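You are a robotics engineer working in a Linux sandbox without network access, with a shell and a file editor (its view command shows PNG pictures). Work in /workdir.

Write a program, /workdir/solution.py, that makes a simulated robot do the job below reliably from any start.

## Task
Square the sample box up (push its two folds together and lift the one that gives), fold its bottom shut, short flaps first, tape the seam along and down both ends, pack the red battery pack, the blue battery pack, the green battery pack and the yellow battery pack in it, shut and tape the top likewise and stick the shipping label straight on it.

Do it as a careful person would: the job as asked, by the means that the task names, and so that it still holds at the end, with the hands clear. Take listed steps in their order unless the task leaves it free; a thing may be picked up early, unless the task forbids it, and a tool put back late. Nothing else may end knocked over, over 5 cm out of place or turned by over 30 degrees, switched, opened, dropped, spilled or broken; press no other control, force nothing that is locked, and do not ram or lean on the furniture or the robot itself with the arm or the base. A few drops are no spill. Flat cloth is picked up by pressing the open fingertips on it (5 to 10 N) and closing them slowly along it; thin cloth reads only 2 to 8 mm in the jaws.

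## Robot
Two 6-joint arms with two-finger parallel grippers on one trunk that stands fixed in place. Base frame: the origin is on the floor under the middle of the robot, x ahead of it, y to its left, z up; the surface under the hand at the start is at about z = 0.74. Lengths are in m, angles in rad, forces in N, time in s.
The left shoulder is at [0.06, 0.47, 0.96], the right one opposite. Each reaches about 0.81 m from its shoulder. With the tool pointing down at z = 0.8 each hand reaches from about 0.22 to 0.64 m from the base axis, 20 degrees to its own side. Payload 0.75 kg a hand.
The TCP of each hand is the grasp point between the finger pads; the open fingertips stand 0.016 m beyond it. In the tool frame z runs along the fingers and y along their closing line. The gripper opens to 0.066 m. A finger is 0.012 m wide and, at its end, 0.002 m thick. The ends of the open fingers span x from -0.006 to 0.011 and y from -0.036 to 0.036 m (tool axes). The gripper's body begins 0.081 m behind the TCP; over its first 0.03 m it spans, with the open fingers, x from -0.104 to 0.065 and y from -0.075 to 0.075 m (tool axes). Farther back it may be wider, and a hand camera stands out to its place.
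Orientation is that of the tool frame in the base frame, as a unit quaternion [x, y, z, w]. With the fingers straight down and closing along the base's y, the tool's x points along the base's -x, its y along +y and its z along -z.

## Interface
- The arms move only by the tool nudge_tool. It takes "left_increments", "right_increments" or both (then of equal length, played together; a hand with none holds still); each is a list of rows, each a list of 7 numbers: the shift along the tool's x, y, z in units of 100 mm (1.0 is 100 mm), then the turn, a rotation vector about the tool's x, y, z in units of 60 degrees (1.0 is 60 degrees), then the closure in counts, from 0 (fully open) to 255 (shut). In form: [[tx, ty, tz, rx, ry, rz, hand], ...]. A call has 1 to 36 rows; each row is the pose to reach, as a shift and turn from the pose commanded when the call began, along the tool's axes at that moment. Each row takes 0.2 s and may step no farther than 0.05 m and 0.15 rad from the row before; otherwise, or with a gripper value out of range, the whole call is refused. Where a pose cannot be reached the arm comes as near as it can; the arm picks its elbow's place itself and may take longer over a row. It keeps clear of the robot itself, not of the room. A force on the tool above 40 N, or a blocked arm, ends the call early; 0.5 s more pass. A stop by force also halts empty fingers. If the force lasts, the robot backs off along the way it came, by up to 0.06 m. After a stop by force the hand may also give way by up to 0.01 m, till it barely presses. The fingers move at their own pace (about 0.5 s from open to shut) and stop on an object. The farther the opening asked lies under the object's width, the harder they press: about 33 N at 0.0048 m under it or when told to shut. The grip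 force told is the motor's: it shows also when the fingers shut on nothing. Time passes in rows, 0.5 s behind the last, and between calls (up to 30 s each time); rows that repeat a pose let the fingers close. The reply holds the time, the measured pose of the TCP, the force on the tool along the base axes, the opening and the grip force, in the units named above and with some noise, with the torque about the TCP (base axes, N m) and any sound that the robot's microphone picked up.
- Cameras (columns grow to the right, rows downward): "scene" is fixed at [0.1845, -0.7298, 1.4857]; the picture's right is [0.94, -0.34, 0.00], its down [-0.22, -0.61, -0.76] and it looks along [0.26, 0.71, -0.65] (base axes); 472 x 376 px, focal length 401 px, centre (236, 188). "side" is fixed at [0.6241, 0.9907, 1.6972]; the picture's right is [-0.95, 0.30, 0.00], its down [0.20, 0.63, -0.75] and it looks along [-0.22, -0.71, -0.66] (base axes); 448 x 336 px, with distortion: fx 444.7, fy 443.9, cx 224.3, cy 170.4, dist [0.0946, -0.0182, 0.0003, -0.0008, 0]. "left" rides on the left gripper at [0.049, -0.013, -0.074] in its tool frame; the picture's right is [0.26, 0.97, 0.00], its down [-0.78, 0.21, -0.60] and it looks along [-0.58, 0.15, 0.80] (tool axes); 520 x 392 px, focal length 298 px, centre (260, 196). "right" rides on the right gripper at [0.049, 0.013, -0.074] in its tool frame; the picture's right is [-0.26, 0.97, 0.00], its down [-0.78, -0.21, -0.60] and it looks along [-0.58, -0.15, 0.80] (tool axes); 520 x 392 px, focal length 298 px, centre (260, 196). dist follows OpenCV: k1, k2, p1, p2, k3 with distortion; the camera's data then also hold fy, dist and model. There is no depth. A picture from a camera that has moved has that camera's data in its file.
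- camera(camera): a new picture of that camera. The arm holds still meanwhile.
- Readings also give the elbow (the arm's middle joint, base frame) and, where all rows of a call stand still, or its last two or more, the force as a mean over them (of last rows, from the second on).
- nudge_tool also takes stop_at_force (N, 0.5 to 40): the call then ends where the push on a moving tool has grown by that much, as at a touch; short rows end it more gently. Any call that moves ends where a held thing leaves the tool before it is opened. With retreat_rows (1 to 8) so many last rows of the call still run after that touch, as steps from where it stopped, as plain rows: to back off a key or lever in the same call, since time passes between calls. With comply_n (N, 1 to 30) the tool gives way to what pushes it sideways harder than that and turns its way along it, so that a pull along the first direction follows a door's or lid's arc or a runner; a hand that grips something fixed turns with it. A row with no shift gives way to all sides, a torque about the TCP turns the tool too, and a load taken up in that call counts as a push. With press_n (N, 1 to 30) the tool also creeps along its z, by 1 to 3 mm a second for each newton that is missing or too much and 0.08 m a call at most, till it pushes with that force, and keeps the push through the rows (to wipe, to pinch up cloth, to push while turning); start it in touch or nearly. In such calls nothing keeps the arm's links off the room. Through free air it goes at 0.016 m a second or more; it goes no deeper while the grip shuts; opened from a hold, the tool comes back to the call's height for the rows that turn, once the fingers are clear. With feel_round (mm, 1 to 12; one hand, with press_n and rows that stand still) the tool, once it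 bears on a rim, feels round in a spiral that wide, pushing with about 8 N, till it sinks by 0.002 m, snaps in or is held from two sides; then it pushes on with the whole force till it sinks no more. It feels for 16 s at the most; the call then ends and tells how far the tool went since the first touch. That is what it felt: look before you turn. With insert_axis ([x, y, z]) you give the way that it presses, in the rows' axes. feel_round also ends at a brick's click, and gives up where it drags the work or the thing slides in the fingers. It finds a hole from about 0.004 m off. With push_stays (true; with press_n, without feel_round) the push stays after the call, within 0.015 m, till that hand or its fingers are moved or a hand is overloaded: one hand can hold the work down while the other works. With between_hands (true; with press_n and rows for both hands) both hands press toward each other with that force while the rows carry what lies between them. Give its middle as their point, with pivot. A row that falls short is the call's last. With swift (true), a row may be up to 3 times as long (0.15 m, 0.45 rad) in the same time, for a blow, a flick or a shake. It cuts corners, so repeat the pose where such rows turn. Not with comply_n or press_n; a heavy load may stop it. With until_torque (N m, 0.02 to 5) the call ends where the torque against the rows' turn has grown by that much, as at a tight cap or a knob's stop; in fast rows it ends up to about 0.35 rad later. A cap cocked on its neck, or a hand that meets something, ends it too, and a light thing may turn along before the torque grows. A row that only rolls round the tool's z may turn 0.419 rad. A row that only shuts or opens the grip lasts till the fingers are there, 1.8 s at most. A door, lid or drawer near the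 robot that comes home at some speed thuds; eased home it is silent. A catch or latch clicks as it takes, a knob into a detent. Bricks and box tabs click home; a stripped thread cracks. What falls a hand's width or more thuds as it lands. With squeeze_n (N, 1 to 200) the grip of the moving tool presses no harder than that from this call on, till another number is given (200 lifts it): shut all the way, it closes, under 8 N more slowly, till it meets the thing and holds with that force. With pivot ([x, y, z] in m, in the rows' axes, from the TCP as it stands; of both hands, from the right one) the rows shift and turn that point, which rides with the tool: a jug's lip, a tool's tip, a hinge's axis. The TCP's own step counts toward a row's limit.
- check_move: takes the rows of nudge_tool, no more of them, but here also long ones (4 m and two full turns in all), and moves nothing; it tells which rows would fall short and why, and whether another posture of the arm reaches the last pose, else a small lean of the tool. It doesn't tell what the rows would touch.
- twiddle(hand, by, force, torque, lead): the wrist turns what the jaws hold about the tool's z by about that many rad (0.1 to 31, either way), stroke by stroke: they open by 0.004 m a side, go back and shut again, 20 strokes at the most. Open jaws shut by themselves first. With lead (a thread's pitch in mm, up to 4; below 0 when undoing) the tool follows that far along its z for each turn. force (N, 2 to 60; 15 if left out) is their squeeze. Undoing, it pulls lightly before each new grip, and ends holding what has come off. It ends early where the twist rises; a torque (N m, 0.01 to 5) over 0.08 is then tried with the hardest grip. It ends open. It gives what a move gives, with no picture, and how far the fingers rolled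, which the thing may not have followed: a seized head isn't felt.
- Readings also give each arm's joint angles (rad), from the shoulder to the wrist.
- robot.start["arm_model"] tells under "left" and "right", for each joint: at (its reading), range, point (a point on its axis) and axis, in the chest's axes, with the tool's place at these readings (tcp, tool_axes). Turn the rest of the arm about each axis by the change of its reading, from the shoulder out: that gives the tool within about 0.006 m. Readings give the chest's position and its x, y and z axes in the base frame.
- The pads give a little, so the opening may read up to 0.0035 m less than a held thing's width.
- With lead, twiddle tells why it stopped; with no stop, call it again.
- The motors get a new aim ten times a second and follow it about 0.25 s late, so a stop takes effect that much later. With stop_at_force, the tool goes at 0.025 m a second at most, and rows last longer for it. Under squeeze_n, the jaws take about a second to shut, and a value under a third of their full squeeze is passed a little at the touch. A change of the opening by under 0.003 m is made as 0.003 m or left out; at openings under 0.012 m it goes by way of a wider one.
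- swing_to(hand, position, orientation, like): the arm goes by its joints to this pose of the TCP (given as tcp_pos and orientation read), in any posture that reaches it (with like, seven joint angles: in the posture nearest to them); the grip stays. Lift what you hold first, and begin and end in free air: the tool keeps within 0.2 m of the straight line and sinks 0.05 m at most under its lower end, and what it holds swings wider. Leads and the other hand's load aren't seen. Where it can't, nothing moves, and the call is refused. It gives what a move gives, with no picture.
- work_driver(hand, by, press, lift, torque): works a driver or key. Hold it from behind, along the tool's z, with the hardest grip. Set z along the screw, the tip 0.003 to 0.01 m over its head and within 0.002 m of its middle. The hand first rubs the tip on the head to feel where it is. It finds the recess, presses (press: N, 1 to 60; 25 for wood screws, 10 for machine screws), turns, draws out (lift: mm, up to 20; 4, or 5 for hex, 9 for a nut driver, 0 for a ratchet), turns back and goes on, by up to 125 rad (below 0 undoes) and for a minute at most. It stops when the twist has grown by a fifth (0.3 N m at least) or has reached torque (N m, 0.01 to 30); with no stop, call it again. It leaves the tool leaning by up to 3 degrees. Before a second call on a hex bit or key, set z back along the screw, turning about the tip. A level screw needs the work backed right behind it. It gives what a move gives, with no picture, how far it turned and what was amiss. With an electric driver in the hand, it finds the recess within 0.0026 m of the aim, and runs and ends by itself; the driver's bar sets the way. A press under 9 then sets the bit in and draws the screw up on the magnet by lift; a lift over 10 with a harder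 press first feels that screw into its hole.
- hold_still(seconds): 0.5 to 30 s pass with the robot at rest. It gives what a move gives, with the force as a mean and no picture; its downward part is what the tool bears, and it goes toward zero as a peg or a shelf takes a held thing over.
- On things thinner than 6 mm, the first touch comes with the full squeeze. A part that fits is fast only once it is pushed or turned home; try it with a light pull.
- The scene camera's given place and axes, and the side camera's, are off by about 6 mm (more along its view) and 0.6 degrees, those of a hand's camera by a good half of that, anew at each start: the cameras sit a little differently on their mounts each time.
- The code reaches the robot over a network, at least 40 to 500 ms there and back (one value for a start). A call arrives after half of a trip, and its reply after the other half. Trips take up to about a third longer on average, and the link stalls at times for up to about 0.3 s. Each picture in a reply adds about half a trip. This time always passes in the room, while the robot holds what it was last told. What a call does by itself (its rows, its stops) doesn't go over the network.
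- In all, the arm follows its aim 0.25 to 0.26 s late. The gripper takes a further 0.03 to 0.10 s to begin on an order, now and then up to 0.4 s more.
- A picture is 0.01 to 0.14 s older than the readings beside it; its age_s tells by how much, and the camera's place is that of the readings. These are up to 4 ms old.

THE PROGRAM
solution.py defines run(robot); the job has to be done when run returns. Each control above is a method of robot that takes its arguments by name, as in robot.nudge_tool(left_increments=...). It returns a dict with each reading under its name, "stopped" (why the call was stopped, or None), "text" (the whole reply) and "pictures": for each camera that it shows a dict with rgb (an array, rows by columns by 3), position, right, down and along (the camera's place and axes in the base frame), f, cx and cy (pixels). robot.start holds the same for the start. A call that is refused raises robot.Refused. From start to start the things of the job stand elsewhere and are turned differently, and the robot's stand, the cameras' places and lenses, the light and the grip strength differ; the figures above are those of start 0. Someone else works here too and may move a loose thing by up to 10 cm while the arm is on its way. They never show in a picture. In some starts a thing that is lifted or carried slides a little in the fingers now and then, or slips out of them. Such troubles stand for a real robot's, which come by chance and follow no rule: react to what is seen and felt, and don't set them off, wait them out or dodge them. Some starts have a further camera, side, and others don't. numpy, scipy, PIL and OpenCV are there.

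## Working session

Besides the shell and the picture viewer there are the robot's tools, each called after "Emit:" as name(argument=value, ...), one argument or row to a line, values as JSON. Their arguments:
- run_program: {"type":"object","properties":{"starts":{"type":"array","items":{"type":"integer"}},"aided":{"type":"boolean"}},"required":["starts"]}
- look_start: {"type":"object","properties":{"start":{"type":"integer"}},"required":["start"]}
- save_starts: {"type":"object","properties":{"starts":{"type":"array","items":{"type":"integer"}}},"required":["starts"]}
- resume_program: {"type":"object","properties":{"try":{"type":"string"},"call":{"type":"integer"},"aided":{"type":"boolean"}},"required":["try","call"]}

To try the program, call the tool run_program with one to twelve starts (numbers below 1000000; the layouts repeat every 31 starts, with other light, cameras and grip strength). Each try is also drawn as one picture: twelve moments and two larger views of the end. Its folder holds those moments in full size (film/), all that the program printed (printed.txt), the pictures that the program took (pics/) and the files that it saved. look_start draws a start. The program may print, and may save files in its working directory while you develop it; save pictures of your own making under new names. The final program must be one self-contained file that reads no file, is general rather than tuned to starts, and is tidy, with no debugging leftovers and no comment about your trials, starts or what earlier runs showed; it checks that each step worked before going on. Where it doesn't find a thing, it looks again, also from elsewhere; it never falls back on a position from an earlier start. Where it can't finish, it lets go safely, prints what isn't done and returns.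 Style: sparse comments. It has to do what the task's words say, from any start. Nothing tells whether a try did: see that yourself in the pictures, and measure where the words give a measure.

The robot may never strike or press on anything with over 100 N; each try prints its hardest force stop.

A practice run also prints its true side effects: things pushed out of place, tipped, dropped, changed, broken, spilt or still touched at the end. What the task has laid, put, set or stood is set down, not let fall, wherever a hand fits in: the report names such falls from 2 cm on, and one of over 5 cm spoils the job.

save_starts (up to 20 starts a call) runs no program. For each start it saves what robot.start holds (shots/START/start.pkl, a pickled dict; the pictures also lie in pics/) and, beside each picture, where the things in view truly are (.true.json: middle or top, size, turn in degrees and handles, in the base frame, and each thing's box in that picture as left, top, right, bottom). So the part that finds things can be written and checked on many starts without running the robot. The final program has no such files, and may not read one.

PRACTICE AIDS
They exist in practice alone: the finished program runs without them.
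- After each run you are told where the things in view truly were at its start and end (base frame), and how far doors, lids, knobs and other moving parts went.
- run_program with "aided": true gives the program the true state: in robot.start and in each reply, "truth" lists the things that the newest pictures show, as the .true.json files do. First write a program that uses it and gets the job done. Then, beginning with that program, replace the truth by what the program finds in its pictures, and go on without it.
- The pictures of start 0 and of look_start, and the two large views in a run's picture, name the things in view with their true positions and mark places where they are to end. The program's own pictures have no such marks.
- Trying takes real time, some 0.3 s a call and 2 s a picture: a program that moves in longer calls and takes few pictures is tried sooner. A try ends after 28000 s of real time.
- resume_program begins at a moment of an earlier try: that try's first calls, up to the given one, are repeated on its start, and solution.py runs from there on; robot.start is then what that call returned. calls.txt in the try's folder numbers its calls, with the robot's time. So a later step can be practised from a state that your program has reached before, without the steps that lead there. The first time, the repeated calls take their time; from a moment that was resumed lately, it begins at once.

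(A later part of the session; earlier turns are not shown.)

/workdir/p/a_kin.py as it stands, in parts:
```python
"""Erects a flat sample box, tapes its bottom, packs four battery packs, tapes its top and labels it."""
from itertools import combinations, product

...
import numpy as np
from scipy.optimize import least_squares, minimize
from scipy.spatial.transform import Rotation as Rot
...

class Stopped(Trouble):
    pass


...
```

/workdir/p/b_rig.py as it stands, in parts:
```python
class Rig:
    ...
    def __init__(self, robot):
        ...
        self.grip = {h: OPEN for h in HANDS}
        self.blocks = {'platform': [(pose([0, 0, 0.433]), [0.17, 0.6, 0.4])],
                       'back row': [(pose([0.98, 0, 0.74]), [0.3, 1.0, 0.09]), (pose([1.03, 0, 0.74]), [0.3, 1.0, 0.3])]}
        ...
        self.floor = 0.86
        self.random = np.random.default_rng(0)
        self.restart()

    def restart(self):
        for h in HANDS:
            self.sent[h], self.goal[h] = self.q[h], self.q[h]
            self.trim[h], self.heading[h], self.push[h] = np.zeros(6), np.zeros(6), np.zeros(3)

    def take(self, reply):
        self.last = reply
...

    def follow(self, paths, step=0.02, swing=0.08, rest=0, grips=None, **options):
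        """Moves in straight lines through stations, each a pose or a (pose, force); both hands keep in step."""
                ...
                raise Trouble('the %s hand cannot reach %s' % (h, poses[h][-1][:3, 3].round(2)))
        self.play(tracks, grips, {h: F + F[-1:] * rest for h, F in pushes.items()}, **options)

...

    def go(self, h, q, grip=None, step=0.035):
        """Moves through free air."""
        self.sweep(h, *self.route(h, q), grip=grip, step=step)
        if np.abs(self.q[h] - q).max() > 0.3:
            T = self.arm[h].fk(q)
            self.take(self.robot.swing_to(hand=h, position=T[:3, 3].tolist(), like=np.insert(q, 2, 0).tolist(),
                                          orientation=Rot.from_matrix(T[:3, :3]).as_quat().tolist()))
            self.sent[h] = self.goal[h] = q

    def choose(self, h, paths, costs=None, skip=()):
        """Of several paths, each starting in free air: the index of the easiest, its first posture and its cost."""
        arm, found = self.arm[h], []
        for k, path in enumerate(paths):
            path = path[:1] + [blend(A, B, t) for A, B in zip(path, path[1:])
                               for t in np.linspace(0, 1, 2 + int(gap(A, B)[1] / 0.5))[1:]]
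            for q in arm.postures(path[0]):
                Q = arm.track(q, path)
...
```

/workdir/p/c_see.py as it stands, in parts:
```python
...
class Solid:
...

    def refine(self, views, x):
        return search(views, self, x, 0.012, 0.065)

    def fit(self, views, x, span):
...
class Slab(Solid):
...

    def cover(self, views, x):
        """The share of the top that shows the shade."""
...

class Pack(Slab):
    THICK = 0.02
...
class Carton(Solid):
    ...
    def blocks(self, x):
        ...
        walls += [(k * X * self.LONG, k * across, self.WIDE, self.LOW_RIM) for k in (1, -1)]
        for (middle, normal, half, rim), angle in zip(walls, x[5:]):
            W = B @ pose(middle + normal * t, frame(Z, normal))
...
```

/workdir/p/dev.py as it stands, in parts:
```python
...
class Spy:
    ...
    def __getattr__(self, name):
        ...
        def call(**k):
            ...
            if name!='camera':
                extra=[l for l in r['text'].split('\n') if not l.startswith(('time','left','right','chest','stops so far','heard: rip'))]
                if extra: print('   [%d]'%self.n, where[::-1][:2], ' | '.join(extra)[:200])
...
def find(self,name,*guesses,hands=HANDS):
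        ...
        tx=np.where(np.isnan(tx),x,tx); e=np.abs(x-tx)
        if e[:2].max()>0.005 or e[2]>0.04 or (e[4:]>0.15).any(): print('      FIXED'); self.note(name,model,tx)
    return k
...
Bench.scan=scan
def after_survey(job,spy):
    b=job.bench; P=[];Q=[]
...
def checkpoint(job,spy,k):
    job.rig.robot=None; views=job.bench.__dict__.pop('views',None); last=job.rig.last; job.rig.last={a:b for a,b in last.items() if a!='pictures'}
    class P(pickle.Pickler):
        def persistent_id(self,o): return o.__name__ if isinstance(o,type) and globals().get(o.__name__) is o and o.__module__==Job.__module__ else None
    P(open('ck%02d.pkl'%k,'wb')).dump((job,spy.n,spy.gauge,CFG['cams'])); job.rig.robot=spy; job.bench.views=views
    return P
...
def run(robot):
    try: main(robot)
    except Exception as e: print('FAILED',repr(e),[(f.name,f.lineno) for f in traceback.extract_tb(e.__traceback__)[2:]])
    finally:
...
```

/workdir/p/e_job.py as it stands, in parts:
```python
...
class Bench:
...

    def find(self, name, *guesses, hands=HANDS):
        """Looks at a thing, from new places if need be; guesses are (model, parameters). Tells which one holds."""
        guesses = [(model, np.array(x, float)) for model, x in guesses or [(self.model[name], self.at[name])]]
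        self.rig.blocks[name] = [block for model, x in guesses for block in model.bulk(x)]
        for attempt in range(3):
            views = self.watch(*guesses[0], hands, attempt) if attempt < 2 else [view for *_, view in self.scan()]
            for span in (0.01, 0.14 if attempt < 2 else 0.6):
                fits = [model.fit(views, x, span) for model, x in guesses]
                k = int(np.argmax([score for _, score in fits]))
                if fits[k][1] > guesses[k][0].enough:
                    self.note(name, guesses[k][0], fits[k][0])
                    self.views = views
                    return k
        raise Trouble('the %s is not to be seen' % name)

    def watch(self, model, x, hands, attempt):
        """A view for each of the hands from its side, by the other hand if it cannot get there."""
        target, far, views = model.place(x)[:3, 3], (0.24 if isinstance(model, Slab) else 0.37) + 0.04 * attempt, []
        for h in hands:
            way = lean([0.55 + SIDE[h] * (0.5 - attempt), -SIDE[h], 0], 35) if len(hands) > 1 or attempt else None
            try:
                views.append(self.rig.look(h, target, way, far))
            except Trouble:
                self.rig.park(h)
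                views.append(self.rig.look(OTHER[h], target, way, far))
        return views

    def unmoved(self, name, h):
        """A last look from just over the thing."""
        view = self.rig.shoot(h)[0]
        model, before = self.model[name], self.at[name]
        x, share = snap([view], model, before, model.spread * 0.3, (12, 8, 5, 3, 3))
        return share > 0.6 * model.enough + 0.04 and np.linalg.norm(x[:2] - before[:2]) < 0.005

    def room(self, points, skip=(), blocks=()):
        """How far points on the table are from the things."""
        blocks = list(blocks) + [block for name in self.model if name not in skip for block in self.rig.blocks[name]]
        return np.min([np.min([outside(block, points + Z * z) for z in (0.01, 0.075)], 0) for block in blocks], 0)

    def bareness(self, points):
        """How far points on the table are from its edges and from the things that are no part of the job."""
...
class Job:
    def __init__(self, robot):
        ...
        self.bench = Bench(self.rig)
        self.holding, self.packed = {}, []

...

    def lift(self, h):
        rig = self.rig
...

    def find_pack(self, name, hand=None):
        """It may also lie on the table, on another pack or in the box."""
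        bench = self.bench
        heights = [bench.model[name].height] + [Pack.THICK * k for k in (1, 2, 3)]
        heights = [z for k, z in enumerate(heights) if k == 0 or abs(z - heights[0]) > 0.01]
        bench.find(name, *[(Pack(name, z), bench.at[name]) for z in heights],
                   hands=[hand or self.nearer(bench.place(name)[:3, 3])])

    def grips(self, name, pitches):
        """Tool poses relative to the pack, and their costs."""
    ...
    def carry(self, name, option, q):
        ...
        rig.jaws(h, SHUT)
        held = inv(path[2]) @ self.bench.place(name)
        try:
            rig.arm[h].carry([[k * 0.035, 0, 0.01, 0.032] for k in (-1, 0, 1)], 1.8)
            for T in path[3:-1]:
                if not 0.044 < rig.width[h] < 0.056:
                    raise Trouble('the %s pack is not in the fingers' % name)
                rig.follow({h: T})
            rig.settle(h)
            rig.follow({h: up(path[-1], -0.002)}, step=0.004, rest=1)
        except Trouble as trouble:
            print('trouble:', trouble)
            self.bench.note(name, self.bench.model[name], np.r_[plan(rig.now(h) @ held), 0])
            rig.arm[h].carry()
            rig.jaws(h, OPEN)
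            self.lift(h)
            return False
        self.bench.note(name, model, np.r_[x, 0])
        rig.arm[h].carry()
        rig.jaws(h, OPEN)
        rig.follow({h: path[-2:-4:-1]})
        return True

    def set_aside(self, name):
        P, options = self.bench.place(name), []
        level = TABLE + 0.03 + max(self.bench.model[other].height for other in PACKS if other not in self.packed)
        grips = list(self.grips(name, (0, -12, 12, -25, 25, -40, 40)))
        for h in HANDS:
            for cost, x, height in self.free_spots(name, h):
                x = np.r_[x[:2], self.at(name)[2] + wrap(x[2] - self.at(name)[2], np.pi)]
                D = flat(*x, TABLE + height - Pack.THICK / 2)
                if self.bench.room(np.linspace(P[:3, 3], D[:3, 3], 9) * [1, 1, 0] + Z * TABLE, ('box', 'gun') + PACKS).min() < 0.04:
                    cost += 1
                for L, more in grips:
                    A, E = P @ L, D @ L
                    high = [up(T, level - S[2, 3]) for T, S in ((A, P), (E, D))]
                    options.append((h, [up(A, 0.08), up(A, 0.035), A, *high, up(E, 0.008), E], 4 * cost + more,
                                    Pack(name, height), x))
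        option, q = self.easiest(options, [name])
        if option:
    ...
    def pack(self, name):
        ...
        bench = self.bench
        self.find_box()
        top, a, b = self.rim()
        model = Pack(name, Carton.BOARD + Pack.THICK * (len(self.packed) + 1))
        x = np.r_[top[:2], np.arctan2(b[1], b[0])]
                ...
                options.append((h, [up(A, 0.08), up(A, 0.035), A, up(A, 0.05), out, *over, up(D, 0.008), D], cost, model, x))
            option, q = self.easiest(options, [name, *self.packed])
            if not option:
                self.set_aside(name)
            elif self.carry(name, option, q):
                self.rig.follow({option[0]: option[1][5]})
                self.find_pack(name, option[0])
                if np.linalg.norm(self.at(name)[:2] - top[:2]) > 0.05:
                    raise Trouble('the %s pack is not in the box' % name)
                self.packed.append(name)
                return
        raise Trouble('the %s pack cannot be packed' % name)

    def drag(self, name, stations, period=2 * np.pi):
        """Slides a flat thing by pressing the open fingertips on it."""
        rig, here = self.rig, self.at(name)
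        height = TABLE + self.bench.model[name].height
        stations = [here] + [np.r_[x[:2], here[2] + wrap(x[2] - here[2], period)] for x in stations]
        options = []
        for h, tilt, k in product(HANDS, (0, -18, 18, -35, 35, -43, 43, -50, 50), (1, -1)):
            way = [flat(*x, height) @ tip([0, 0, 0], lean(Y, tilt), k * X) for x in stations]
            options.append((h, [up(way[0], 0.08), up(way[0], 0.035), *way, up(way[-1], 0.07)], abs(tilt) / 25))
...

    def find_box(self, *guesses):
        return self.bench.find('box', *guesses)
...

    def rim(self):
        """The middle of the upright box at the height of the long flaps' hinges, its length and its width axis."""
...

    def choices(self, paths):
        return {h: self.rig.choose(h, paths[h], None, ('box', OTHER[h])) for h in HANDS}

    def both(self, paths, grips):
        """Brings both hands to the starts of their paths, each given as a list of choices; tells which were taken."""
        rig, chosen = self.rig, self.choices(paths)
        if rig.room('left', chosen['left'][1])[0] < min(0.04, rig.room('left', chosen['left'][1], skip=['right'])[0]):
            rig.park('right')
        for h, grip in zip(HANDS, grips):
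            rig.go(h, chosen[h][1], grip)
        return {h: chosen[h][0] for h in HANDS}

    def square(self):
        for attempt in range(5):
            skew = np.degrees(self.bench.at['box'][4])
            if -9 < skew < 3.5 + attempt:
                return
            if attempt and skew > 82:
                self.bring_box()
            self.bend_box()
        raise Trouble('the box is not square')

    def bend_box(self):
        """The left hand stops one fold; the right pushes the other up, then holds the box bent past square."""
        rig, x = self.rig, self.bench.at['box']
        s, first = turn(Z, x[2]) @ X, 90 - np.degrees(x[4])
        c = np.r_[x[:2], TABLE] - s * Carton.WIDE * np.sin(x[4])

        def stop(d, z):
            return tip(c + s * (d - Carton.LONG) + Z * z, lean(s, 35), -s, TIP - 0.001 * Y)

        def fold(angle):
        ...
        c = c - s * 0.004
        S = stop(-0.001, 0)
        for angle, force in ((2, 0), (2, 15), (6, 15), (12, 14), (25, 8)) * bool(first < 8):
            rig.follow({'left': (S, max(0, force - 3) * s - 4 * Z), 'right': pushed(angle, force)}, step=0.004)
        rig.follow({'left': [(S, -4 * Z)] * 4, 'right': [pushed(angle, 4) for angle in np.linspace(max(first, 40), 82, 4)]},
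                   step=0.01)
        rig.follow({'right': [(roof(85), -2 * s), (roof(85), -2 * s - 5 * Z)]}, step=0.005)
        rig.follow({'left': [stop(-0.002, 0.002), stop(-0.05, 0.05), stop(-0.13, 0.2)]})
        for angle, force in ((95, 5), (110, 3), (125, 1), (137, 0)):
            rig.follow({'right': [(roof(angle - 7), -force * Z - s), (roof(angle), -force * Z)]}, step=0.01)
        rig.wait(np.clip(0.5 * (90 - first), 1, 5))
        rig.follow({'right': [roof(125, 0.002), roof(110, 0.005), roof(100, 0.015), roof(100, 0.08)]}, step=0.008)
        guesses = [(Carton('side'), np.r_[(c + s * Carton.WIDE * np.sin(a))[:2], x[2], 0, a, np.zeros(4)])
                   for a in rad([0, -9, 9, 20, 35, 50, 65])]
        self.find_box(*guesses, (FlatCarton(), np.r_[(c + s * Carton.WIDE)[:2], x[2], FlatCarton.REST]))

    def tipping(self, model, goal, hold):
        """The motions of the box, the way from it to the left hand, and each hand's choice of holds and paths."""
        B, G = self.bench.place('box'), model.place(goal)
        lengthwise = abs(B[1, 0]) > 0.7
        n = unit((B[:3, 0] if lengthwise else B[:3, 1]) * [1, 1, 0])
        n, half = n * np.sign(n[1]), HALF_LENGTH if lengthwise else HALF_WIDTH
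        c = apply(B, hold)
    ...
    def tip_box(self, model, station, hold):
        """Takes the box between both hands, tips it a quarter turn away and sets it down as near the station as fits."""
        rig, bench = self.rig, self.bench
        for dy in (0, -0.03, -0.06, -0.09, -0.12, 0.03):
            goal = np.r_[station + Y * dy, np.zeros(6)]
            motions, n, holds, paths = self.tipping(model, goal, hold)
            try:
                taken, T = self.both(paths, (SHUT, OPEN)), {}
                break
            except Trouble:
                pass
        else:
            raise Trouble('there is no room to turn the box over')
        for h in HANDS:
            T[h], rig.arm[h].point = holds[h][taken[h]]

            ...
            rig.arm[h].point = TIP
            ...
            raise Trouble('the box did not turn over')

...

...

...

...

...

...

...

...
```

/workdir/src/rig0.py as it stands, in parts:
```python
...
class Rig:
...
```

View /workdir/v/a.png

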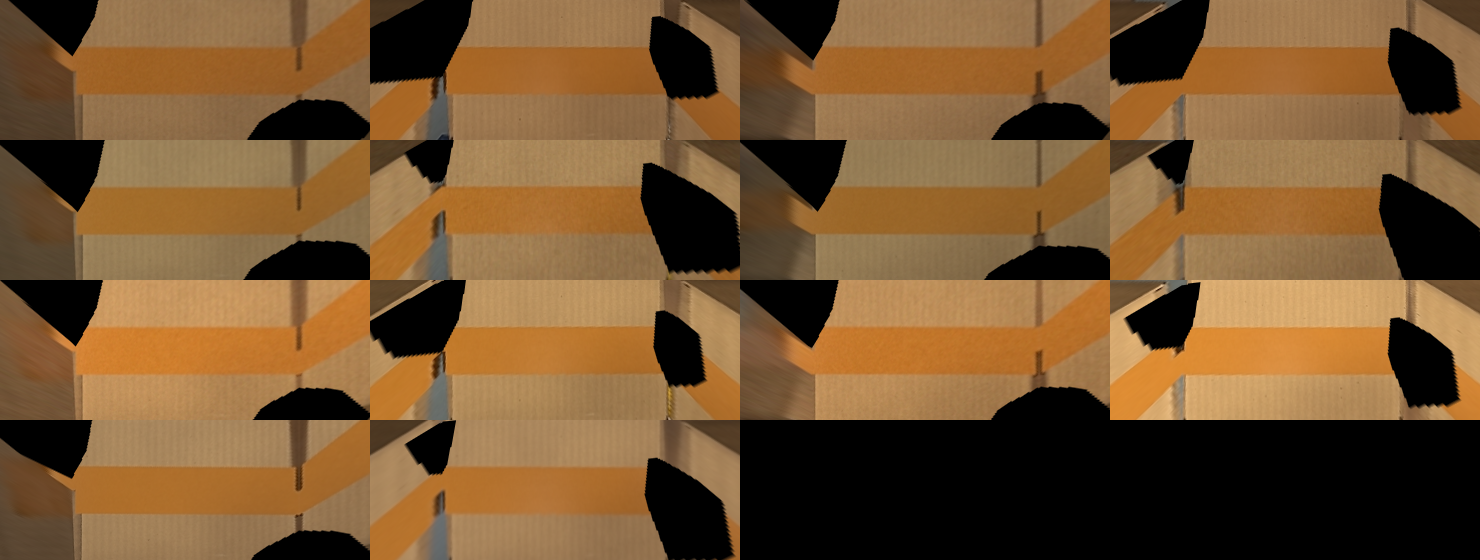

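```bash
cd /workdir; python3 lg.py 050_start4 345 356 right | cut -c1-200; cat > t29.py <<'E'
exec(open('lglib.py').read())
L,F=ld('050_start4'); rig=job_at('050_start4',10).rig
for e in L:
    if 346<=e['n']<=350 and e['call']!='camera': print(e['n'],e['call'],e['goal']['right'].round(2),np.delete(e['reply']['right_joint angles'],2),e['reply']['time'])
E
python3 t29.py; grep -c swing_to runs/050*/calls.txt; cat p/d_cal.py | sed -n 60,126p; cat dry.py
```

```text
348 tape:1782,find_box:1354 | r at [492 -600 909] miss [135 -393 -162] rot [-46 -40 63] push [0 0 0] F [0 0 0] w 65.8  
350 tape:1782,find_box:1354 | r at [357 -208 1067] miss [0 -1 -4] rot [-1 0 0] push [0 0 0] F [-1 -2 -2] w 65.8  right wall 87
354 lay_on_end:1516,tip_box:1485 | r at [363 -163 944] miss [0 0 0] rot [0 0 0] push [0 0 0] F [2 1 -2] w 65.8  right wall 87
355 lay_on_end:1516,tip_box:1497 | r at [362 -136 842] miss [-1 -1 -2] rot [0 0 0] push [0 0 0] F [0 -1 1] w 65.8  right wall 87
346 nudge_tool [-0.41  0.01  2.43 -1.94 -0.21 -1.69] [-0.41   0.009  2.438 -1.871 -0.215 -1.749] 671.8
348 nudge_tool [ 0.68  0.07  1.41  0.07  1.6  -1.06] [-0.288  0.014  2.309 -1.55  -0.012 -1.754] 673.5
349 swing_to [ 0.68  0.07  1.41  0.07  1.6  -1.06] [ 0.672  0.073  1.433  0.065  1.595 -1.066] 676.1
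350 nudge_tool [ 0.68  0.07  1.41  0.07  1.6  -1.06] [ 0.677  0.073  1.417  0.065  1.602 -1.059] 677.3
runs/050_start0/calls.txt:0
runs/050_start2/calls.txt:0
runs/050_start4/calls.txt:1
runs/050_start8/calls.txt:0
                          if len(m) == 2 and m[0].distance < min(0.72 * m[1].distance, 250)])
        if len(pairs) < 10:
            continue
        _, good = cv2.findEssentialMat(a[1][pairs[:, 0]], b[1][pairs[:, 1]], views[i].f, tuple(views[i].middle),
                                       cv2.RANSAC, 0.999, 0.8)
        if good is not None and good.sum() >= 9:
            for m, n in pairs[good.ravel() > 0]:
                groups[root((i, m))] = root((j, n))
    tracks = {}
    for key in list(groups):
        tracks.setdefault(root(key), []).append(key)
    tracks = [t for t in tracks.values() if len(t) >= 3 and len({i for i, _ in t}) == len(t)]
    return np.array([(n, i, *marks[i][1][k]) for n, t in enumerate(tracks) for i, k in t]).reshape(-1, 4)


def calibrate(arms, shots):
    """Fits joint offsets, base errors and camera places to shots, each (hand, posture, view)."""
    spread = np.r_[0.003, 0.01, 0.01, 0.04, 0.02, 0.04, np.repeat([0.005, 0.008], 3), Fingers.SPREAD]
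    views = [view for *_, view in shots]
    x, outlines = np.zeros((2, 18)), []
    for k, h in enumerate(HANDS):
        fingers, own = Fingers(arms[h].eye), [v for hand, _, v in shots if hand == h]
        view = View(dict(own[0].picture, rgb=np.mean([v.rgb for v in own], 0)), fingers.eye)
        x[k, 12:] = snap([view], fingers, np.zeros(6), Fingers.SPREAD, (30, 20, 10, 5, 3, 2))[0]
        outlines.append((fingers, view, *view.edges(*fingers.lines(x[k, 12:]), 2)))
        arms[h].free = fingers.free(View(view.picture, fingers.camera(x[k, 12:])))
        for v in own:
            v.free *= arms[h].free

    def adopt(x):
        for h, p, (fingers, *_) in zip(HANDS, x.reshape(2, 18), outlines):
            arm = arms[h]
            arm.offsets, arm.eye = p[:6], fingers.camera(p[12:])
            arm.mount = shift(about(arm.base, turn(p[9:12], 1)), p[6:9])
        for h, q, view in shots:
            view.place = arms[h].tool(q) @ arms[h].eye

    adopt(x)
    seen = feature_tracks(views)
    if len(seen) < 300:
        raise Trouble('the pictures show too little to calibrate the arms')
    point, shot = seen[:, :2].astype(int).T
    slopes = np.c_[(seen[:, 2:] - views[0].middle) / views[0].f, np.ones(len(seen))]

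    def misses(x, weight):
        adopt(x)
        C = np.array([v.place for v in views])[shot]
        ray = unit(np.einsum('nij,nj->ni', C[:, :3, :3], slopes))
        across = (np.eye(3) - ray[:, :, None] * ray[:, None]) * weight[:, None, None]
        A, b = np.zeros((point[-1] + 1, 3, 3)) + 1e-6 * np.eye(3), np.zeros((point[-1] + 1, 3, 1))
        np.add.at(A, point, across)
        np.add.at(b, point, across @ C[:, :3, 3:])
        p = np.einsum('nji,nj->ni', C[:, :3, :3], np.linalg.solve(A, b)[point, :, 0] - C[:, :3, 3])
        return (p[:, :2] / np.maximum(p[:, 2:], 0.1) - slopes[:, :2]) * views[0].f

    def residuals(x, weight):
        rims = [((v.project(fingers.lines(p[12:])[0]) - uv) * n).sum(1) * w
                for p, (fingers, v, uv, n, w) in zip(x.reshape(2, 18), outlines)]
        return np.r_[(misses(x, weight) * np.sqrt(weight)[:, None]).ravel(), rims[0], rims[1], x / np.tile(spread, 2)]

    x, weight = x.ravel(), np.ones(len(seen))
    for scale in (20, 8, 3, 1.5, 0.8, 0.6, 0.6):
        for _ in range(2):
            error = np.linalg.norm(misses(x, weight), axis=1)
            weight = 1 / (1 + (error / scale) ** 2) ** 2 / max(1, scale) + 1e-4
        x = least_squares(residuals, x, x_scale=np.tile(spread, 2), max_nfev=3, args=(weight,)).x
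    adopt(x)
exec(open('off.py').read()); exec(open('lay.py').read().split("if __name__")[0])
import traceback,faulthandler
class Bot:
    Refused=Exception
    def __init__(s): s.start=pickle.load(open('shots/0/start.pkl','rb'))
def play(self,tracks,grips=None,pushes=None,**o):
    f=sys._getframe(1); where=[]
    while f and f.f_code.co_name not in ('<module>','attempt','dry'): where.append('%s:%d'%(f.f_code.co_name,f.f_lineno)); f=f.f_back
    for h,tr in tracks.items():
        tr=np.array(tr); j=np.abs(np.diff(np.vstack([self.goal[h],tr]),axis=0)).max()
        self.goal[h]=self.q[h]=self.sent[h]=tr[-1]; self.grip[h]=(grips or {}).get(h,self.grip[h])
        self.width[h]=max(0.066*(1-self.grip[h]/255),{'carry':0.0504,'take_gun':0.022,'tape':0.022,'return_gun':0.022}.get(where[-1].split(':')[0],0.0504 if any(w.startswith('carry') for w in where) else 0) if (h=='right' or 'tape' not in where[-1]) else 0)
        if pushes: self.push[h]=pushes[h][-1]
        if j>0.45: NOTE.append((where[::-1][:2],h,'jump %.2f'%j))
        if self.arm[h].margin(tr)<0.03: NOTE.append((where[::-1][:2],h,'margin %.2f'%self.arm[h].margin(tr)))
    for h,tr in tracks.items():
        c,r=self.arm[h].balls(np.array(tr),self.width[h],False)
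        for name,bl in self.blocks.items():
            d=min([(outside(b,c)-r).min() for b in bl],default=1)
            if d<-0.002 and name!='box' and not(name=='gun' and 'gun' in ' '.join(where)): NOTE.append((where[::-1][:2],h,'%s %.3f'%(name,d)))
        c,r=self.arm[h].balls(np.array(tr),self.width[h]); o,s=self.arm[OTHER[h]].balls(np.array(tracks.get(OTHER[h],[self.goal[OTHER[h]]])),self.width[OTHER[h]])
        d=(np.linalg.norm(c[:,:,None]-o[:,None],axis=-1)-r[:,None]-s).min()
        if d<0.003: NOTE.append((where[::-1][:2],h,'other arm %.3f'%d))
    self.rows+=len(tr)+3
Rig.wait=lambda *a:None; Rig.play=play; Rig.shoot=lambda s,h:(None,s.goal[h]); Rig.rows=0
def find(self,name,*g,hands=HANDS):
    m,x=(g or [(self.model[name],self.at[name])])[0]; self.note(name,m,x); self.watch(m,np.array(x,float),hands,0); return 0
Bench.find=find; Bench.unmoved=lambda *a:True; Job.measure_gun=lambda s:None
def survey(self):
    T=layout(S); g=lambda n:[t for t in T if t['name']==n]
    fs=sorted(glob.glob('runs/*_start*/survey.pkl')); fs=[f for f in fs if int(f.split('start')[1].split('/')[0])%31==S and os.path.exists(f.replace('survey','ck01'))]
    if fs:
        b=U(open(fs[-1].replace('survey','ck01'),'rb')).load()[0].bench; self.bare=b.bare
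        for n in b.at: self.note(n,b.model[n],b.at[n])
    else:
        t=(g('sample box') or [dict(centre=[0.42,-0.25],yaw=-90)])[0]; a=rad(t['yaw']); c=np.array(t['centre'][:2])+0.075*np.array([np.cos(a),np.sin(a)])
        self.note('box',FlatCarton(),np.r_[c,a,FlatCarton.REST]); self.note('gun',Gun(),[0.44,min(-0.45,c[1]-0.29),rad(S%7*6-18),0])
        t=g('shipping label')[0]; self.note('label',Label(),[*t['centre'][:2],rad(t['yaw']+90),0]); ly=t['centre'][1]
        for n,t in zip(np.random.default_rng(S).permutation(PACKS),g('battery pack')): self.note(str(n),Pack(str(n)),[*t['centre'][:2],rad(t['yaw']),0])
        cb=(g('clipboard') or [dict(centre=[0.5,ly+0.27])])[0]['centre']; G=ground_map(TABLE,0.005)
        bare=(G[...,0]>cb[0]-0.28)&(G[...,1]<cb[1]+0.1)&(outside((flat(cb[0],cb[1],0),(0.115,0.08,1)),G)>0)&(G[...,0]<0.66)
        self.bare=cv2.distanceTransform(bare.astype(np.uint8),cv2.DIST_L2,5)*0.005
    self.rig.floor=0.79
    for h in HANDS: self.rig.park(h)
class U(pickle.Unpickler):
    def persistent_load(self,name): return globals()[name]
Bench.survey=survey
for S in map(int,sys.argv[1:]):
    faulthandler.dump_traceback_later(150,exit=True); job=Job(Bot()); t0=time.time(); print('#### layout',S)
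    for k,(text,action,*args) in enumerate(job.steps()):
        NOTE=[]; t1=time.time()
        try: action(*args); err=None
        except Exception as e: err=traceback.format_exc(limit=-3) if not isinstance(e,Trouble) else str(e)+' '+str([(f.name,f.lineno) for f in traceback.extract_tb(e.__traceback__)[1:4]])
        N={}
        for w,h,s in NOTE: N.setdefault((w[0],h,s.split()[0]),s)
        if N or err or time.time()-t1>25: print(k,text,'%.0fs'%(time.time()-t1),[(a[0],a[1][0],b) for a,b in N.items()],err or '')
        if k==3: print('  packs',[(n[0],*job.at(n)[:2].round(2).tolist(),round(np.degrees(job.at(n)[2])),int(job.bench.model[n].height/0.02)) for n in PACKS])
        if err: break
    print('  %.0f s cpu, %.0f s robot, box'%(time.time()-t0,job.rig.rows*0.2),job.at('box').round(3))
if os.environ.get('X'): exec(os.environ['X'])
```

```bash
cd /workdir; grep -n "options)\|stop_at\|press_n\|self.views\|bench.views" p/[a-e]_*.py | grep -v easiest; cp -r p src/p_050 2>/dev/null; cat > e.py <<'E'
from ed import *
sub('a_kin.py','''class Stopped(Trouble):
    pass
''','''class FellShort(Trouble):
    pass
''')
sub('b_rig.py',"(pose([0, 0, 0.433]), [0.17, 0.6, 0.4])]","(pose([0, 0, 0.44]), [0.185, 0.6, 0.405])]")
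sub('b_rig.py','''        self.random = np.random.default_rng(0)
        self.restart()

    def restart(self):
        for h in HANDS:
            self.sent[h], self.goal[h] = self.q[h], self.q[h]
            self.trim[h], self.heading[h], self.push[h] = np.zeros(6), np.zeros(6), np.zeros(3)
''','''        self.random = np.random.default_rng(0)
        self.adrift = set()
        for h in HANDS:
            self.restart(h, self.q[h])

    def restart(self, h, q):
        self.sent[h] = self.goal[h] = q
        self.trim[h], self.heading[h], self.push[h] = np.zeros(6), np.zeros(6), np.zeros(3)
''')
cut('b_rig.py','    def play(','    def follow(','''    def commands(self, h, track, pushes):
        """The postures to command so that the soft joints follow the track."""
        out = [self.sent[h]]
        for q, push in zip(track, pushes):
            self.heading[h] = np.clip(self.heading[h] + (q - self.goal[h]) / 0.006, -1, 1)
            self.goal[h], self.push[h] = q, push
            out.append(q + self.trim[h] + self.arm[h].lead(q, self.heading[h], push))
        return np.array(out)

    def play(self, tracks, grips=None, pushes=None):
        """Runs joint tracks of equal length."""
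        self.grip.update(grips or {})
        commands = {h: self.commands(h, track, pushes[h] if pushes else [self.push[h]] * len(track))
                    for h, track in tracks.items()}
        sizes = np.max([[gap(self.arm[h].fk(a), self.arm[h].fk(b)) / [0.046, 0.14] for a, b in zip(Q, Q[1:])]
                        for h, Q in commands.items()], (0, 2))
        times = [(k, (i + 1) / n) for k, n in enumerate(sizes.astype(int) + 1) for i in range(n)]
        for first in range(0, len(times), 36):
            rows = {}
            for h, Q in commands.items():
                back, rows[h] = inv(self.arm[h].fk(self.sent[h])), []
                for k, t in times[first:first + 36]:
                    self.sent[h] = Q[k] * (1 - t) + Q[k + 1] * t
                    D = back @ self.arm[h].fk(self.sent[h])
                    rows[h].append(np.r_[D[:3, 3] * 10, rotvec(D[:3, :3]) * 3 / np.pi, self.grip[h]].tolist())
            self.call('nudge_tool', tracks, **{h + '_increments': rows[h] for h in rows})

    def call(self, control, hands, **arguments):
        """After a call that ends early, the commanded pose is known only roughly until the arm has swung."""
        try:
            self.take(getattr(self.robot, control)(**arguments))
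            if self.last['stopped']:
                raise Trouble(self.last['stopped'])
            if 'out of reach' in self.last['text']:
                raise FellShort('a pose was out of reach')
        except (Trouble, self.robot.Refused) as cause:
            for h in hands:
                self.restart(h, self.q[h])
                self.adrift.add(h)
            raise cause if isinstance(cause, Trouble) else Trouble(str(cause))

''')
sub('b_rig.py',"rest=0, grips=None, **options):","rest=0):")
sub('b_rig.py',"self.play(tracks, grips, {h: F + F[-1:] * rest for h, F in pushes.items()}, **options)","self.play(tracks, None, {h: F + F[-1:] * rest for h, F in pushes.items()})")
cut('b_rig.py','    def go(','    def choose(','''    def go(self, h, q, grip=None, step=0.035):
        """Moves through free air, by swinging the joints where the wrist does not follow."""
        with suppress(FellShort):
            self.sweep(h, *self.route(h, q), grip=grip, step=step)
        if np.abs(self.q[h] - q).max() > 0.3:
            self.restart(h, self.q[h])
            self.adrift.add(h)
        if h in self.adrift:
            for via in self.route(h, q):
                T = self.arm[h].fk(via)
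                self.call('swing_to', [h], hand=h, position=T[:3, 3].tolist(), like=np.insert(via, 2, 0).tolist(),
                          orientation=Rot.from_matrix(T[:3, :3]).as_quat().tolist())
                self.restart(h, via)
            self.adrift.remove(h)

''')
sub('a_kin.py',"from itertools import","from contextlib import suppress\nfrom itertools import")
sub('a_kin.py',"least_squares, minimize","least_squares")
# vision
sub('c_see.py','''        for (middle, normal, half, rim), angle in zip(walls, x[5:]):''','''        for (middle, normal, half, rim), angle in zip(walls, np.minimum(x[5:], rad(93))):''')
sub('c_see.py','''    def refine(self, views, x):
        return search(views, self, x, 0.012, 0.065)
''','''    def likeness(self, views, x):
        return 1.0

    def refine(self, views, x):
        x, share = search(views, self, x, 0.012, 0.065)
        return x, share * self.likeness(views, x)
''')
cut('c_see.py','    def cover(','class Pack(','''    def likeness(self, views, x):
        """Whether the top shows enough of the shade."""
        points = apply(self.place(x), np.array(list(product(*[np.linspace(-0.9, 0.9, 9)] * 2, [1]))) * self.half)
        shown = np.concatenate([sample(shade(v.rgb, self.shade).astype(np.float32), v.project(points))[v.shows(points)]
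                                for v in views])
        return min(1.0, shown.sum() / max(len(shown), 20) / 0.45)


''')
cut('e_job.py','    def find(self, name','    def room(self, points','''    def find(self, name, *guesses, hands=HANDS):
        """Looks at a thing, from new places if need be; guesses are (model, parameters). Tells which one holds."""
        guesses = [(model, np.array(x, float)) for model, x in guesses or [(self.model[name], self.at[name])]]
        self.rig.blocks[name] = [block for model, x in guesses for block in model.bulk(x)]
        enough = guesses[0][0].enough
        for attempt in range(3):
            views = self.watch(*guesses[0], hands, attempt) if attempt < 2 else [view for *_, view in self.scan()]
            fits = [(*model.fit(views, x, 0.01), k) for k, (model, x) in enumerate(guesses)]
            x, score, k = max(fits, key=lambda fit: fit[1])
            if score < enough + 0.2:
                fits += [(*guesses[i][0].fit(views, guesses[i][1], 0.14 if attempt < 2 else 0.6), i)
                         for i in {0, 1 % len(guesses), k, len(guesses) - 1}]
                x, score, k = max(fits, key=lambda fit: fit[1])
            if score > enough:
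                self.note(name, guesses[k][0], x)
                return k
        raise Trouble('the %s is not to be seen' % name)

    def watch(self, model, x, hands, attempt):
        """A view for each of the hands from its side, by the other hand if it cannot get there."""
        target, far, views = model.place(x)[:3, 3], (0.24 if isinstance(model, Slab) else 0.37) + 0.04 * attempt, []
        for h, k in zip(hands, (1, -1)):
            way = lean([0.55 + k * (0.5 - attempt), -SIDE[h], 0], 35) if len(hands) > 1 or attempt else None
            if hands == [h, h]:
                way = lean([k, (0.6 * attempt - 0.3) * SIDE[h], 0], 16)
            try:
                views.append(self.rig.look(h, target, way, far))
            except Trouble:
                self.rig.park(h)
                views.append(self.rig.look(OTHER[h], target, way, far))
        return views

    def unmoved(self, name, h):
        """A last look from just over the thing."""
        view = self.rig.shoot(h)[0]
        model, before = self.model[name], self.at[name]
        x, share = snap([view], model, before, model.spread * 0.3, (12, 8, 5, 3, 3))
        return share * model.likeness([view], x) > 0.6 * model.enough + 0.04 and np.linalg.norm((x - before)[:2]) < 0.005

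''')
cut('e_job.py','        self.holding, self.packed = {}, []','    def lift(self, h)','''        self.holding, self.packed, self.expected = {}, [], []

    def attempt(self, action, *args):
        for count in range(4):
            try:
                if count and 'box' in self.bench.at:
                    self.find_box()
                return action(*args)
            except Trouble as trouble:
                print('trouble:', trouble)
                self.recover()
        raise Trouble('four attempts have failed')

    def recover(self):
        """Sets down what is held and takes the hands away."""
        for h in HANDS:
            self.rig.arm[h].point = TIP
            with suppress(Trouble):
                self.lift(h)
        for h in HANDS:
            with suppress(Trouble):
                if h in self.holding:
                    self.holding.pop(h)()
                self.rig.park(h)

''')
cut('e_job.py','    def find_pack(','    def grips(','''    def find_pack(self, name):
        """It may also lie higher or lower than was thought."""
        bench = self.bench
        heights = [bench.model[name].height] + [Pack.THICK * k for k in (1, 2, 3)]
        heights = [z for k, z in enumerate(heights) if k == 0 or abs(z - heights[0]) > 0.01]
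        bench.find(name, *[(Pack(name, z), bench.at[name]) for z in heights], hands=[self.nearer(bench.place(name)[:3, 3])] * 2)

''')
sub('e_job.py','''            elif self.carry(name, option, q):
                self.rig.follow({option[0]: option[1][5]})
                self.find_pack(name, option[0])
                if np.linalg.norm(self.at(name)[:2] - top[:2]) > 0.05:
                    raise Trouble('the %s pack is not in the box' % name)
                self.packed.append(name)
                return
        raise Trouble('the %s pack cannot be packed' % name)
''','''            elif self.carry(name, option, q):
                self.rig.follow({option[0]: option[1][5]})
            if self.in_box(name):
                return
        raise Trouble('the %s pack cannot be packed' % name)

    def in_box(self, name):
        """Looks into the box if the pack was last known to be near it."""
        middle = flat(*self.at('box'), TABLE + 0.05)
        if np.linalg.norm((self.at(name) - self.at('box'))[:2]) < 0.16:
            view = self.rig.look('left', middle[:3, 3], -Z, 0.3)
            points = apply(middle, dots((0.1, 0.065), 0.004))
            if sample(shade(view.rgb, name) * view.free, view.project(points)).mean() > 0.04:
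                self.packed.append(name)
                self.rig.blocks[name] = []
        return name in self.packed
''')
sub('e_job.py','''        bench = self.bench
        self.find_box()
        top, a, b = self.rim()
''','''        bench = self.bench
        if self.in_box(name):
            return
        self.find_box()
        top, a, b = self.rim()
''')
sub('e_job.py',"self.easiest(options, [name, *self.packed])","self.easiest(options, [name])")
sub('e_job.py','''        for name in self.packed:
            rig.blocks[name] = []
''','')
cut('e_job.py','    def find_box(','    def rim(self)','''    def find_box(self):
        """Tells apart what the last action was expected to bring about and the state before it."""
        self.bench.find('box', *self.expected, (self.bench.model['box'], self.bench.at['box']))
        self.expected = []

    def flaps(self):
        return np.degrees(self.bench.at['box'][5:])

    def expect(self, long=None, short=None):
        x = self.bench.at['box'].copy()
        for k, angle in ((5, long), (7, short)):
            if angle is not None:
                x[k:k + 2] = rad(angle)
        self.expected = [(self.bench.model['box'], x)]

''')
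cut('e_job.py','    def choices(','    def bend_box(','''    def choices(self, paths):
        return {h: self.rig.choose(h, paths[h], None, ('box', OTHER[h])) for h in HANDS}

    def both(self, paths, grips):
        """Brings both hands to the starts of their paths, each given as a list of choices; tells which were taken."""
        rig, before = self.rig, self.at('box')
        for checked in (False, True):
            chosen = self.choices(paths)
            if rig.room('left', chosen['left'][1])[0] < min(0.04, rig.room('left', chosen['left'][1], skip=['right'])[0]):
                rig.park('right')
            for h, grip in zip(HANDS, grips):
                rig.go(h, chosen[h][1], grip)
            if checked or any(self.bench.unmoved('box', h) for h in HANDS):
                return {h: chosen[h][0] for h in HANDS}
            self.find_box()
            if (np.abs(self.at('box') - before) > [0.005, 0.005, 0.04]).any():
                raise Trouble('the box has been moved')

    def square(self):
        for attempt in range(5):
            x = self.bench.at['box']
            if -9 < np.degrees(x[4]) < 3.5 + attempt:
                return
            if x[4] > rad(80):
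                self.bench.note('box', FlatCarton(), np.r_[x[:3], FlatCarton.REST])
                if np.abs(x[:2] - FLAT_STATION[:2]).max() > 0.07 or attempt > 1:
                    self.bring_box()
            self.bend_box()
        raise Trouble('the box is not square')

''')
sub('e_job.py','''        S = stop(-0.001, 0)
        for angle, force in ((2, 0), (2, 15), (6, 15), (12, 14), (25, 8)) * bool(first < 8):
            rig.follow({'left': (S, max(0, force - 3) * s - 4 * Z), 'right': pushed(angle, force)}, step=0.004)
''','''        S = stop(-0.001, 0)
        self.expected = [(Carton('side'), np.r_[(c + s * Carton.WIDE * np.sin(a))[:2], x[2], 0, a, np.zeros(4)])
                         for a in rad([0, -9, 9, 20, 35, 50, 65])]

        def squeeze(*stations):
            """Gives the distance between the folds."""
            for angle, force in stations:
                rig.follow({'left': (S, max(0, force - 3) * s - 4 * Z), 'right': pushed(angle, force)}, step=0.004)
            return np.linalg.norm(apply(rig.now('left'), TIP) - apply(rig.now('right'), TIP - 0.033 * Y))

        def gives(start, force):
            squeeze((start, 0))
            rig.steer('right', s)
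            if squeeze((start, force)) - squeeze((6, force), (12, 0.8 * force), (25, 8)) > 0.0035:
                return True
            squeeze((12, 8), (2, 8), (2, 0))
            return False

        if first < 8 and not any(gives(*way) for way in ((2, 18), (1.4, 22), (2.6, 24))):
            raise Trouble('neither fold of the box gives')
''')
cut('e_job.py',"        guesses = [(Carton('side')",'    def tipping(','''        self.find_box()

''')
sub('e_job.py','''        rig, bench = self.rig, self.bench
        for dy in (0, -0.03, -0.06, -0.09, -0.12, 0.03):
            goal = np.r_[station + Y * dy, np.zeros(6)]
            motions, n, holds, paths = self.tipping(model, goal, hold)
            try:
                taken, T = self.both(paths, (SHUT, OPEN)), {}
                break
            except Trouble:
                pass
        else:
            raise Trouble('there is no room to turn the box over')
''','''        rig, bench = self.rig, self.bench
        if bench.model['box'].stance == model.stance:
            return
        for dy in (0, -0.03, -0.06, -0.09, -0.12, 0.03):
            goal = np.r_[station + Y * dy, np.zeros(6)]
            motions, n, holds, paths = self.tipping(model, goal, hold)
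            with suppress(Trouble):
                self.choices(paths)
                break
        else:
            raise Trouble('there is no room to turn the box over')
        taken, T, self.expected = self.both(paths, (SHUT, OPEN)), {}, [(model, goal)]
''')
sub('e_job.py','''        if self.find_box((model, goal), (bench.model['box'], bench.at['box'])):
''','''        self.find_box()
        if bench.model['box'] is not model:
''')
sub('e_job.py','''            rig.follow({h: T}, step=0.01)
            rig.jaws(h, SHUT)
''','''            model, x = self.bench.model['box'], self.bench.at['box']
            self.expected = [(model, np.r_[station, x[3:] if abs(goal[2] - station[2]) < 1 else x[[3, 4, 6, 5, 8, 7]]]),
                             (model, np.r_[(here + goal) / 2, x[3:]])]
            rig.follow({h: T}, step=0.01)
            rig.jaws(h, SHUT)
''')
sub('e_job.py','''            model, x = self.expect()
            self.find_box((model, np.r_[station, x[3:] if abs(goal[2] - station[2]) < 1 else x[[3, 4, 6, 5, 8, 7]]]))
''','''            self.find_box()
''')
sub('e_job.py','''        rig.follow({h: outside_flap(h, 0) for h in HANDS})
''','''        self.expect(short=90)
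        rig.follow({h: outside_flap(h, 0) for h in HANDS})
''')
sub('e_job.py',"self.find_box(self.expect(short=90))","self.find_box()")
sub('e_job.py','''        rig.follow({h: [off(h, 0.04, 0), shift''','''        self.expect(long=50, short=90)
        rig.follow({h: [off(h, 0.04, 0), shift''')
sub('e_job.py',"self.find_box(self.expect(long=50, short=90))","self.find_box()")
sub('e_job.py','''press(h, -85)[0]]] for h in HANDS}, (SHUT, SHUT))
''','''press(h, -85)[0]]] for h in HANDS}, (SHUT, SHUT))
        self.expect(long=-40)
''')
sub('e_job.py',"self.find_box(self.expect(long=-40))","self.find_box()")
sub('e_job.py','''        rig.settle('left', near=0.002)
        rig.follow({'left': [astride(0.045)''','''        rig.settle('left', near=0.002)
        self.expect(long=90)
        rig.follow({'left': [astride(0.045)''')
cut('e_job.py',"        self.bench.note('box', *self.expect(long=90))",'    # ------------------------------------------------------------ label','''        self.return_gun()
        self.find_box()
        if self.flaps()[:2].min() < 70 or not all(self.taped(h, -k * self.rim()[1]) for h, k in SIDE.items()):
            raise Trouble('the tape does not hold the seam and both ends')

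    def taped(self, h, end):
        """Whether the strip, deeper in colour than the card, lies on this half of the seam and down this end."""
        top, _, b = self.rim()
        corner = top + end * HALF_LENGTH + Z * Carton.BOARD / 2
        view = self.rig.look(h, corner, lean(-end, 38), 0.24)
        tone = np.log(cv2.GaussianBlur(view.rgb, (0, 0), 1) + np.float32(6))

        def depth(line, *offsets):
            points = np.vstack([line + b * y for y in offsets])
            values = sample(tone[..., 0] - tone[..., 2], view.project(points))[view.shows(points)]
            return np.median(values) if len(values) > 4 else np.nan

        lines = [corner - np.outer(np.linspace(*span, 9), way)
                 for way, span in ((end, (0.01, 0.06)), (end, (0.06, 0.11)), (Z, (0.014, 0.028)))]
        return not any(depth(line, y, y * 1.6) < depth(line, -0.06, -0.045, 0.045, 0.06) + 0.15
                       for line in lines for y in (-0.007, 0.007))

''')
sub('e_job.py',"@ pose(0.008 * X)","@ pose(0.02 * X)")
sub('e_job.py','''            options.append((h, draw + lay[:1], (65 - pitch) / 15 + yaw / 12, lay, top))''','''            away = [top @ held(*station) for station in ((-0.059, 0.008, 60), (-0.066, 0.018, 54), (-0.066, 0.07, 50))]
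            options.append((h, draw + lay + away, (65 - pitch) / 15 + yaw / 12, top))''')
sub('e_job.py','''        h, draw, _, lay, goal = option
        other = OTHER[h]
''','''        h, path, _, goal = option
        other, draw, lay, away = OTHER[h], path[:8], path[8:12], path[12:]
''')
sub('e_job.py',"rig.follow({h: lay[1:]}, step=0.005)","rig.follow({h: lay}, step=0.005)")
sub('e_job.py','''        rig.follow({h: [shift(lay[-1], goal[:3, 0] * d + Z * z) for d, z in ((-0.012, 0), (-0.022, 0.008), (-0.03, 0.06))]},
                   step=0.005)
''','''        rig.follow({h: away}, step=0.005)
''')
sub('e_job.py',"        rig.blocks['feeder'] = rig.blocks['label']\n","        rig.park(other)\n        rig.blocks['feeder'] = rig.blocks['label']\n")
sub('dev.py',"job.rig.robot=None; views=job.bench.__dict__.pop('views',None); last","job.rig.robot=None; last")
sub('dev.py',"job.rig.robot=spy; job.bench.views=views","job.rig.robot=spy")
sub('dev.py',"if not l.startswith(('time',","if 'out of reach' in l or not l.startswith(('time',")
sub('dev.py',"        if e[:2].max()>0.005 or","        if name=='box' and tx[5]>1.4: e[7:]=0\n        if e[:2].max()>0.005 or")
sub('dev.py',"def after_survey(","""_look=Rig.look
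def look(self,h,*a,**k):
    v=_look(self,h,*a,**k); who=sys._getframe(1).f_code.co_name
    if who in('taped','in_box'): FINDS.append(dict(n=self.robot.n,name=who,views=[packv([v])],k=who,at=copy.deepcopy(sys._getframe(1).f_locals['self'].bench.at)))
    return v
Rig.look=look
def after_survey(""")
E
python3 e.py; grep -n "minimize\|Stopped\|combinations" p/[a-e]*.py; sed -i 's/Bench.unmoved=lambda \*a:True;/Bench.unmoved=lambda *a:True; Job.taped=lambda s,h,e:(s.rig.look(h,s.rim()[0]+e*HALF_LENGTH,lean(-e,38),0.24),1); Job.in_box=lambda s,n:np.linalg.norm((s.at(n)-s.at("box"))[:2])<0.03 and (s.packed.append(n) or s.rig.blocks.update({n:[]}) or True);/; s/Refused=Exception/Refused=KeyError/' dry.py; cat dryall.sh; sh dryall.sh "0 2 7" "4 12 23"
```

```text
p/b_rig.py:49:    def play(self, tracks, grips=None, pushes=None, **options):
p/b_rig.py:68:            self.take(self.robot.nudge_tool(**rows, **options))
p/b_rig.py:75:    def follow(self, paths, step=0.02, swing=0.08, rest=0, grips=None, **options):
p/b_rig.py:91:        self.play(tracks, grips, {h: F + F[-1:] * rest for h, F in pushes.items()}, **options)
p/e_job.py:104:                    self.views = views
p/a_kin.py:3:from itertools import combinations, product
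p/d_cal.py:53:    for (i, a), (j, b) in combinations(enumerate(marks), 2):
p/dense.py:31:    best = minimize(discord, start, method='Nelder-Mead',
(timeout 560 python3 -u dry.py ${1:-0 1 2 3 4 5 6 7 8 9 10 11 12 13 14 15} > v/d1.txt 2>&1 & timeout 560 python3 -u dry.py ${2:-16 17 18 19 20 21 22 23 24 25 26 27 28 29 30} > v/d2.txt 2>&1; wait); cat v/d1.txt v/d2.txt | grep -v "packs \[\|s cpu" | cut -c1-200 | tr '\n' '~' | sed 's/~#### layout/ #/g' | tr '~' '\n' | head -60
#### layout 0
21 stick the label on 1s [('stick_label:934', 'l', 'other arm 0.003'), ('stick_label:935', 'r', 'other arm 0.003')]  # 2
21 stick the label on 1s [('stick_label:934', 'l', 'other arm 0.003'), ('stick_label:935', 'r', 'other arm 0.003')]  # 7
21 stick the label on 1s [('stick_label:934', 'r', 'other arm 0.003'), ('stick_label:935', 'l', 'other arm 0.003')]  # 4
21 stick the label on 1s [('stick_label:934', 'l', 'other arm 0.003'), ('stick_label:935', 'r', 'other arm 0.003')]  # 12
21 stick the label on 1s [('stick_label:934', 'r', 'other arm 0.003'), ('stick_label:935', 'l', 'other arm 0.003')]  # 23
21 stick the label on 2s [('stick_label:934', 'r', 'other arm 0.003'), ('stick_label:935', 'l', 'other arm 0.003'), ('stick_label:936', 'r', 'other arm 0.002')] 
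```

```bash
cd /workdir; cat > e.py <<'E'
from ed import *
cut('e_job.py','        held = inv(path[2]) @ self.bench.place(name)','    def set_aside(','''        held = inv(path[2]) @ self.bench.place(name)

        def gripped():
            return 0.044 < rig.width[h] < 0.056

        def set_down(*way):
            for T in way[:-1]:
                if not gripped():
                    raise Trouble('the %s pack is not in the fingers' % name)
                rig.follow({h: T})
            rig.settle(h)
            rig.follow({h: up(way[-1], -0.002)}, step=0.004, rest=1)

        def let_go():
            rig.arm[h].carry()
            rig.jaws(h, OPEN)

        rig.arm[h].carry([[k * 0.035, 0, 0.01, 0.032] for k in (-1, 0, 1)], 1.8)
        try:
            set_down(*path[3:])
        except Trouble as trouble:
            print('trouble:', trouble)
            rig.wait(1)
            if gripped():
                set_down(*[up(T, 0.925 - T[2, 3]) for T in (rig.aim(h), path[2])], up(path[2], 0.008), path[2])
            self.bench.note(name, self.bench.model[name], np.r_[plan(rig.now(h) @ held), 0])
            let_go()
            self.lift(h)
            return False
        self.bench.note(name, model, np.r_[x, 0])
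        let_go()
        rig.follow({h: path[-2:-4:-1]})
        return True

''')
sub('e_job.py','''        press(0, 0)
''','''        press(0.004, 0)
''')
sub('e_job.py',"        lift(0, 0)\n","        lift(0.004, 0)\n")
sub('dev.py',"except Exception as e: print('FAILED'","except BaseException as e: print('FAILED'")
E
python3 e.py; sh dryall.sh "1 10" "13 21"; ./mk.sh "CFG.update(fix=False,strict=False)"
```

```text
#### layout 1 # 10 # 13
5 stand the box bottom up 1s [('stand_up:588', 'l', 'platform -0.006')]  # 21
21 stick the label on 1s [('stick_label:948', 'l', 'other arm 0.003')] 
```

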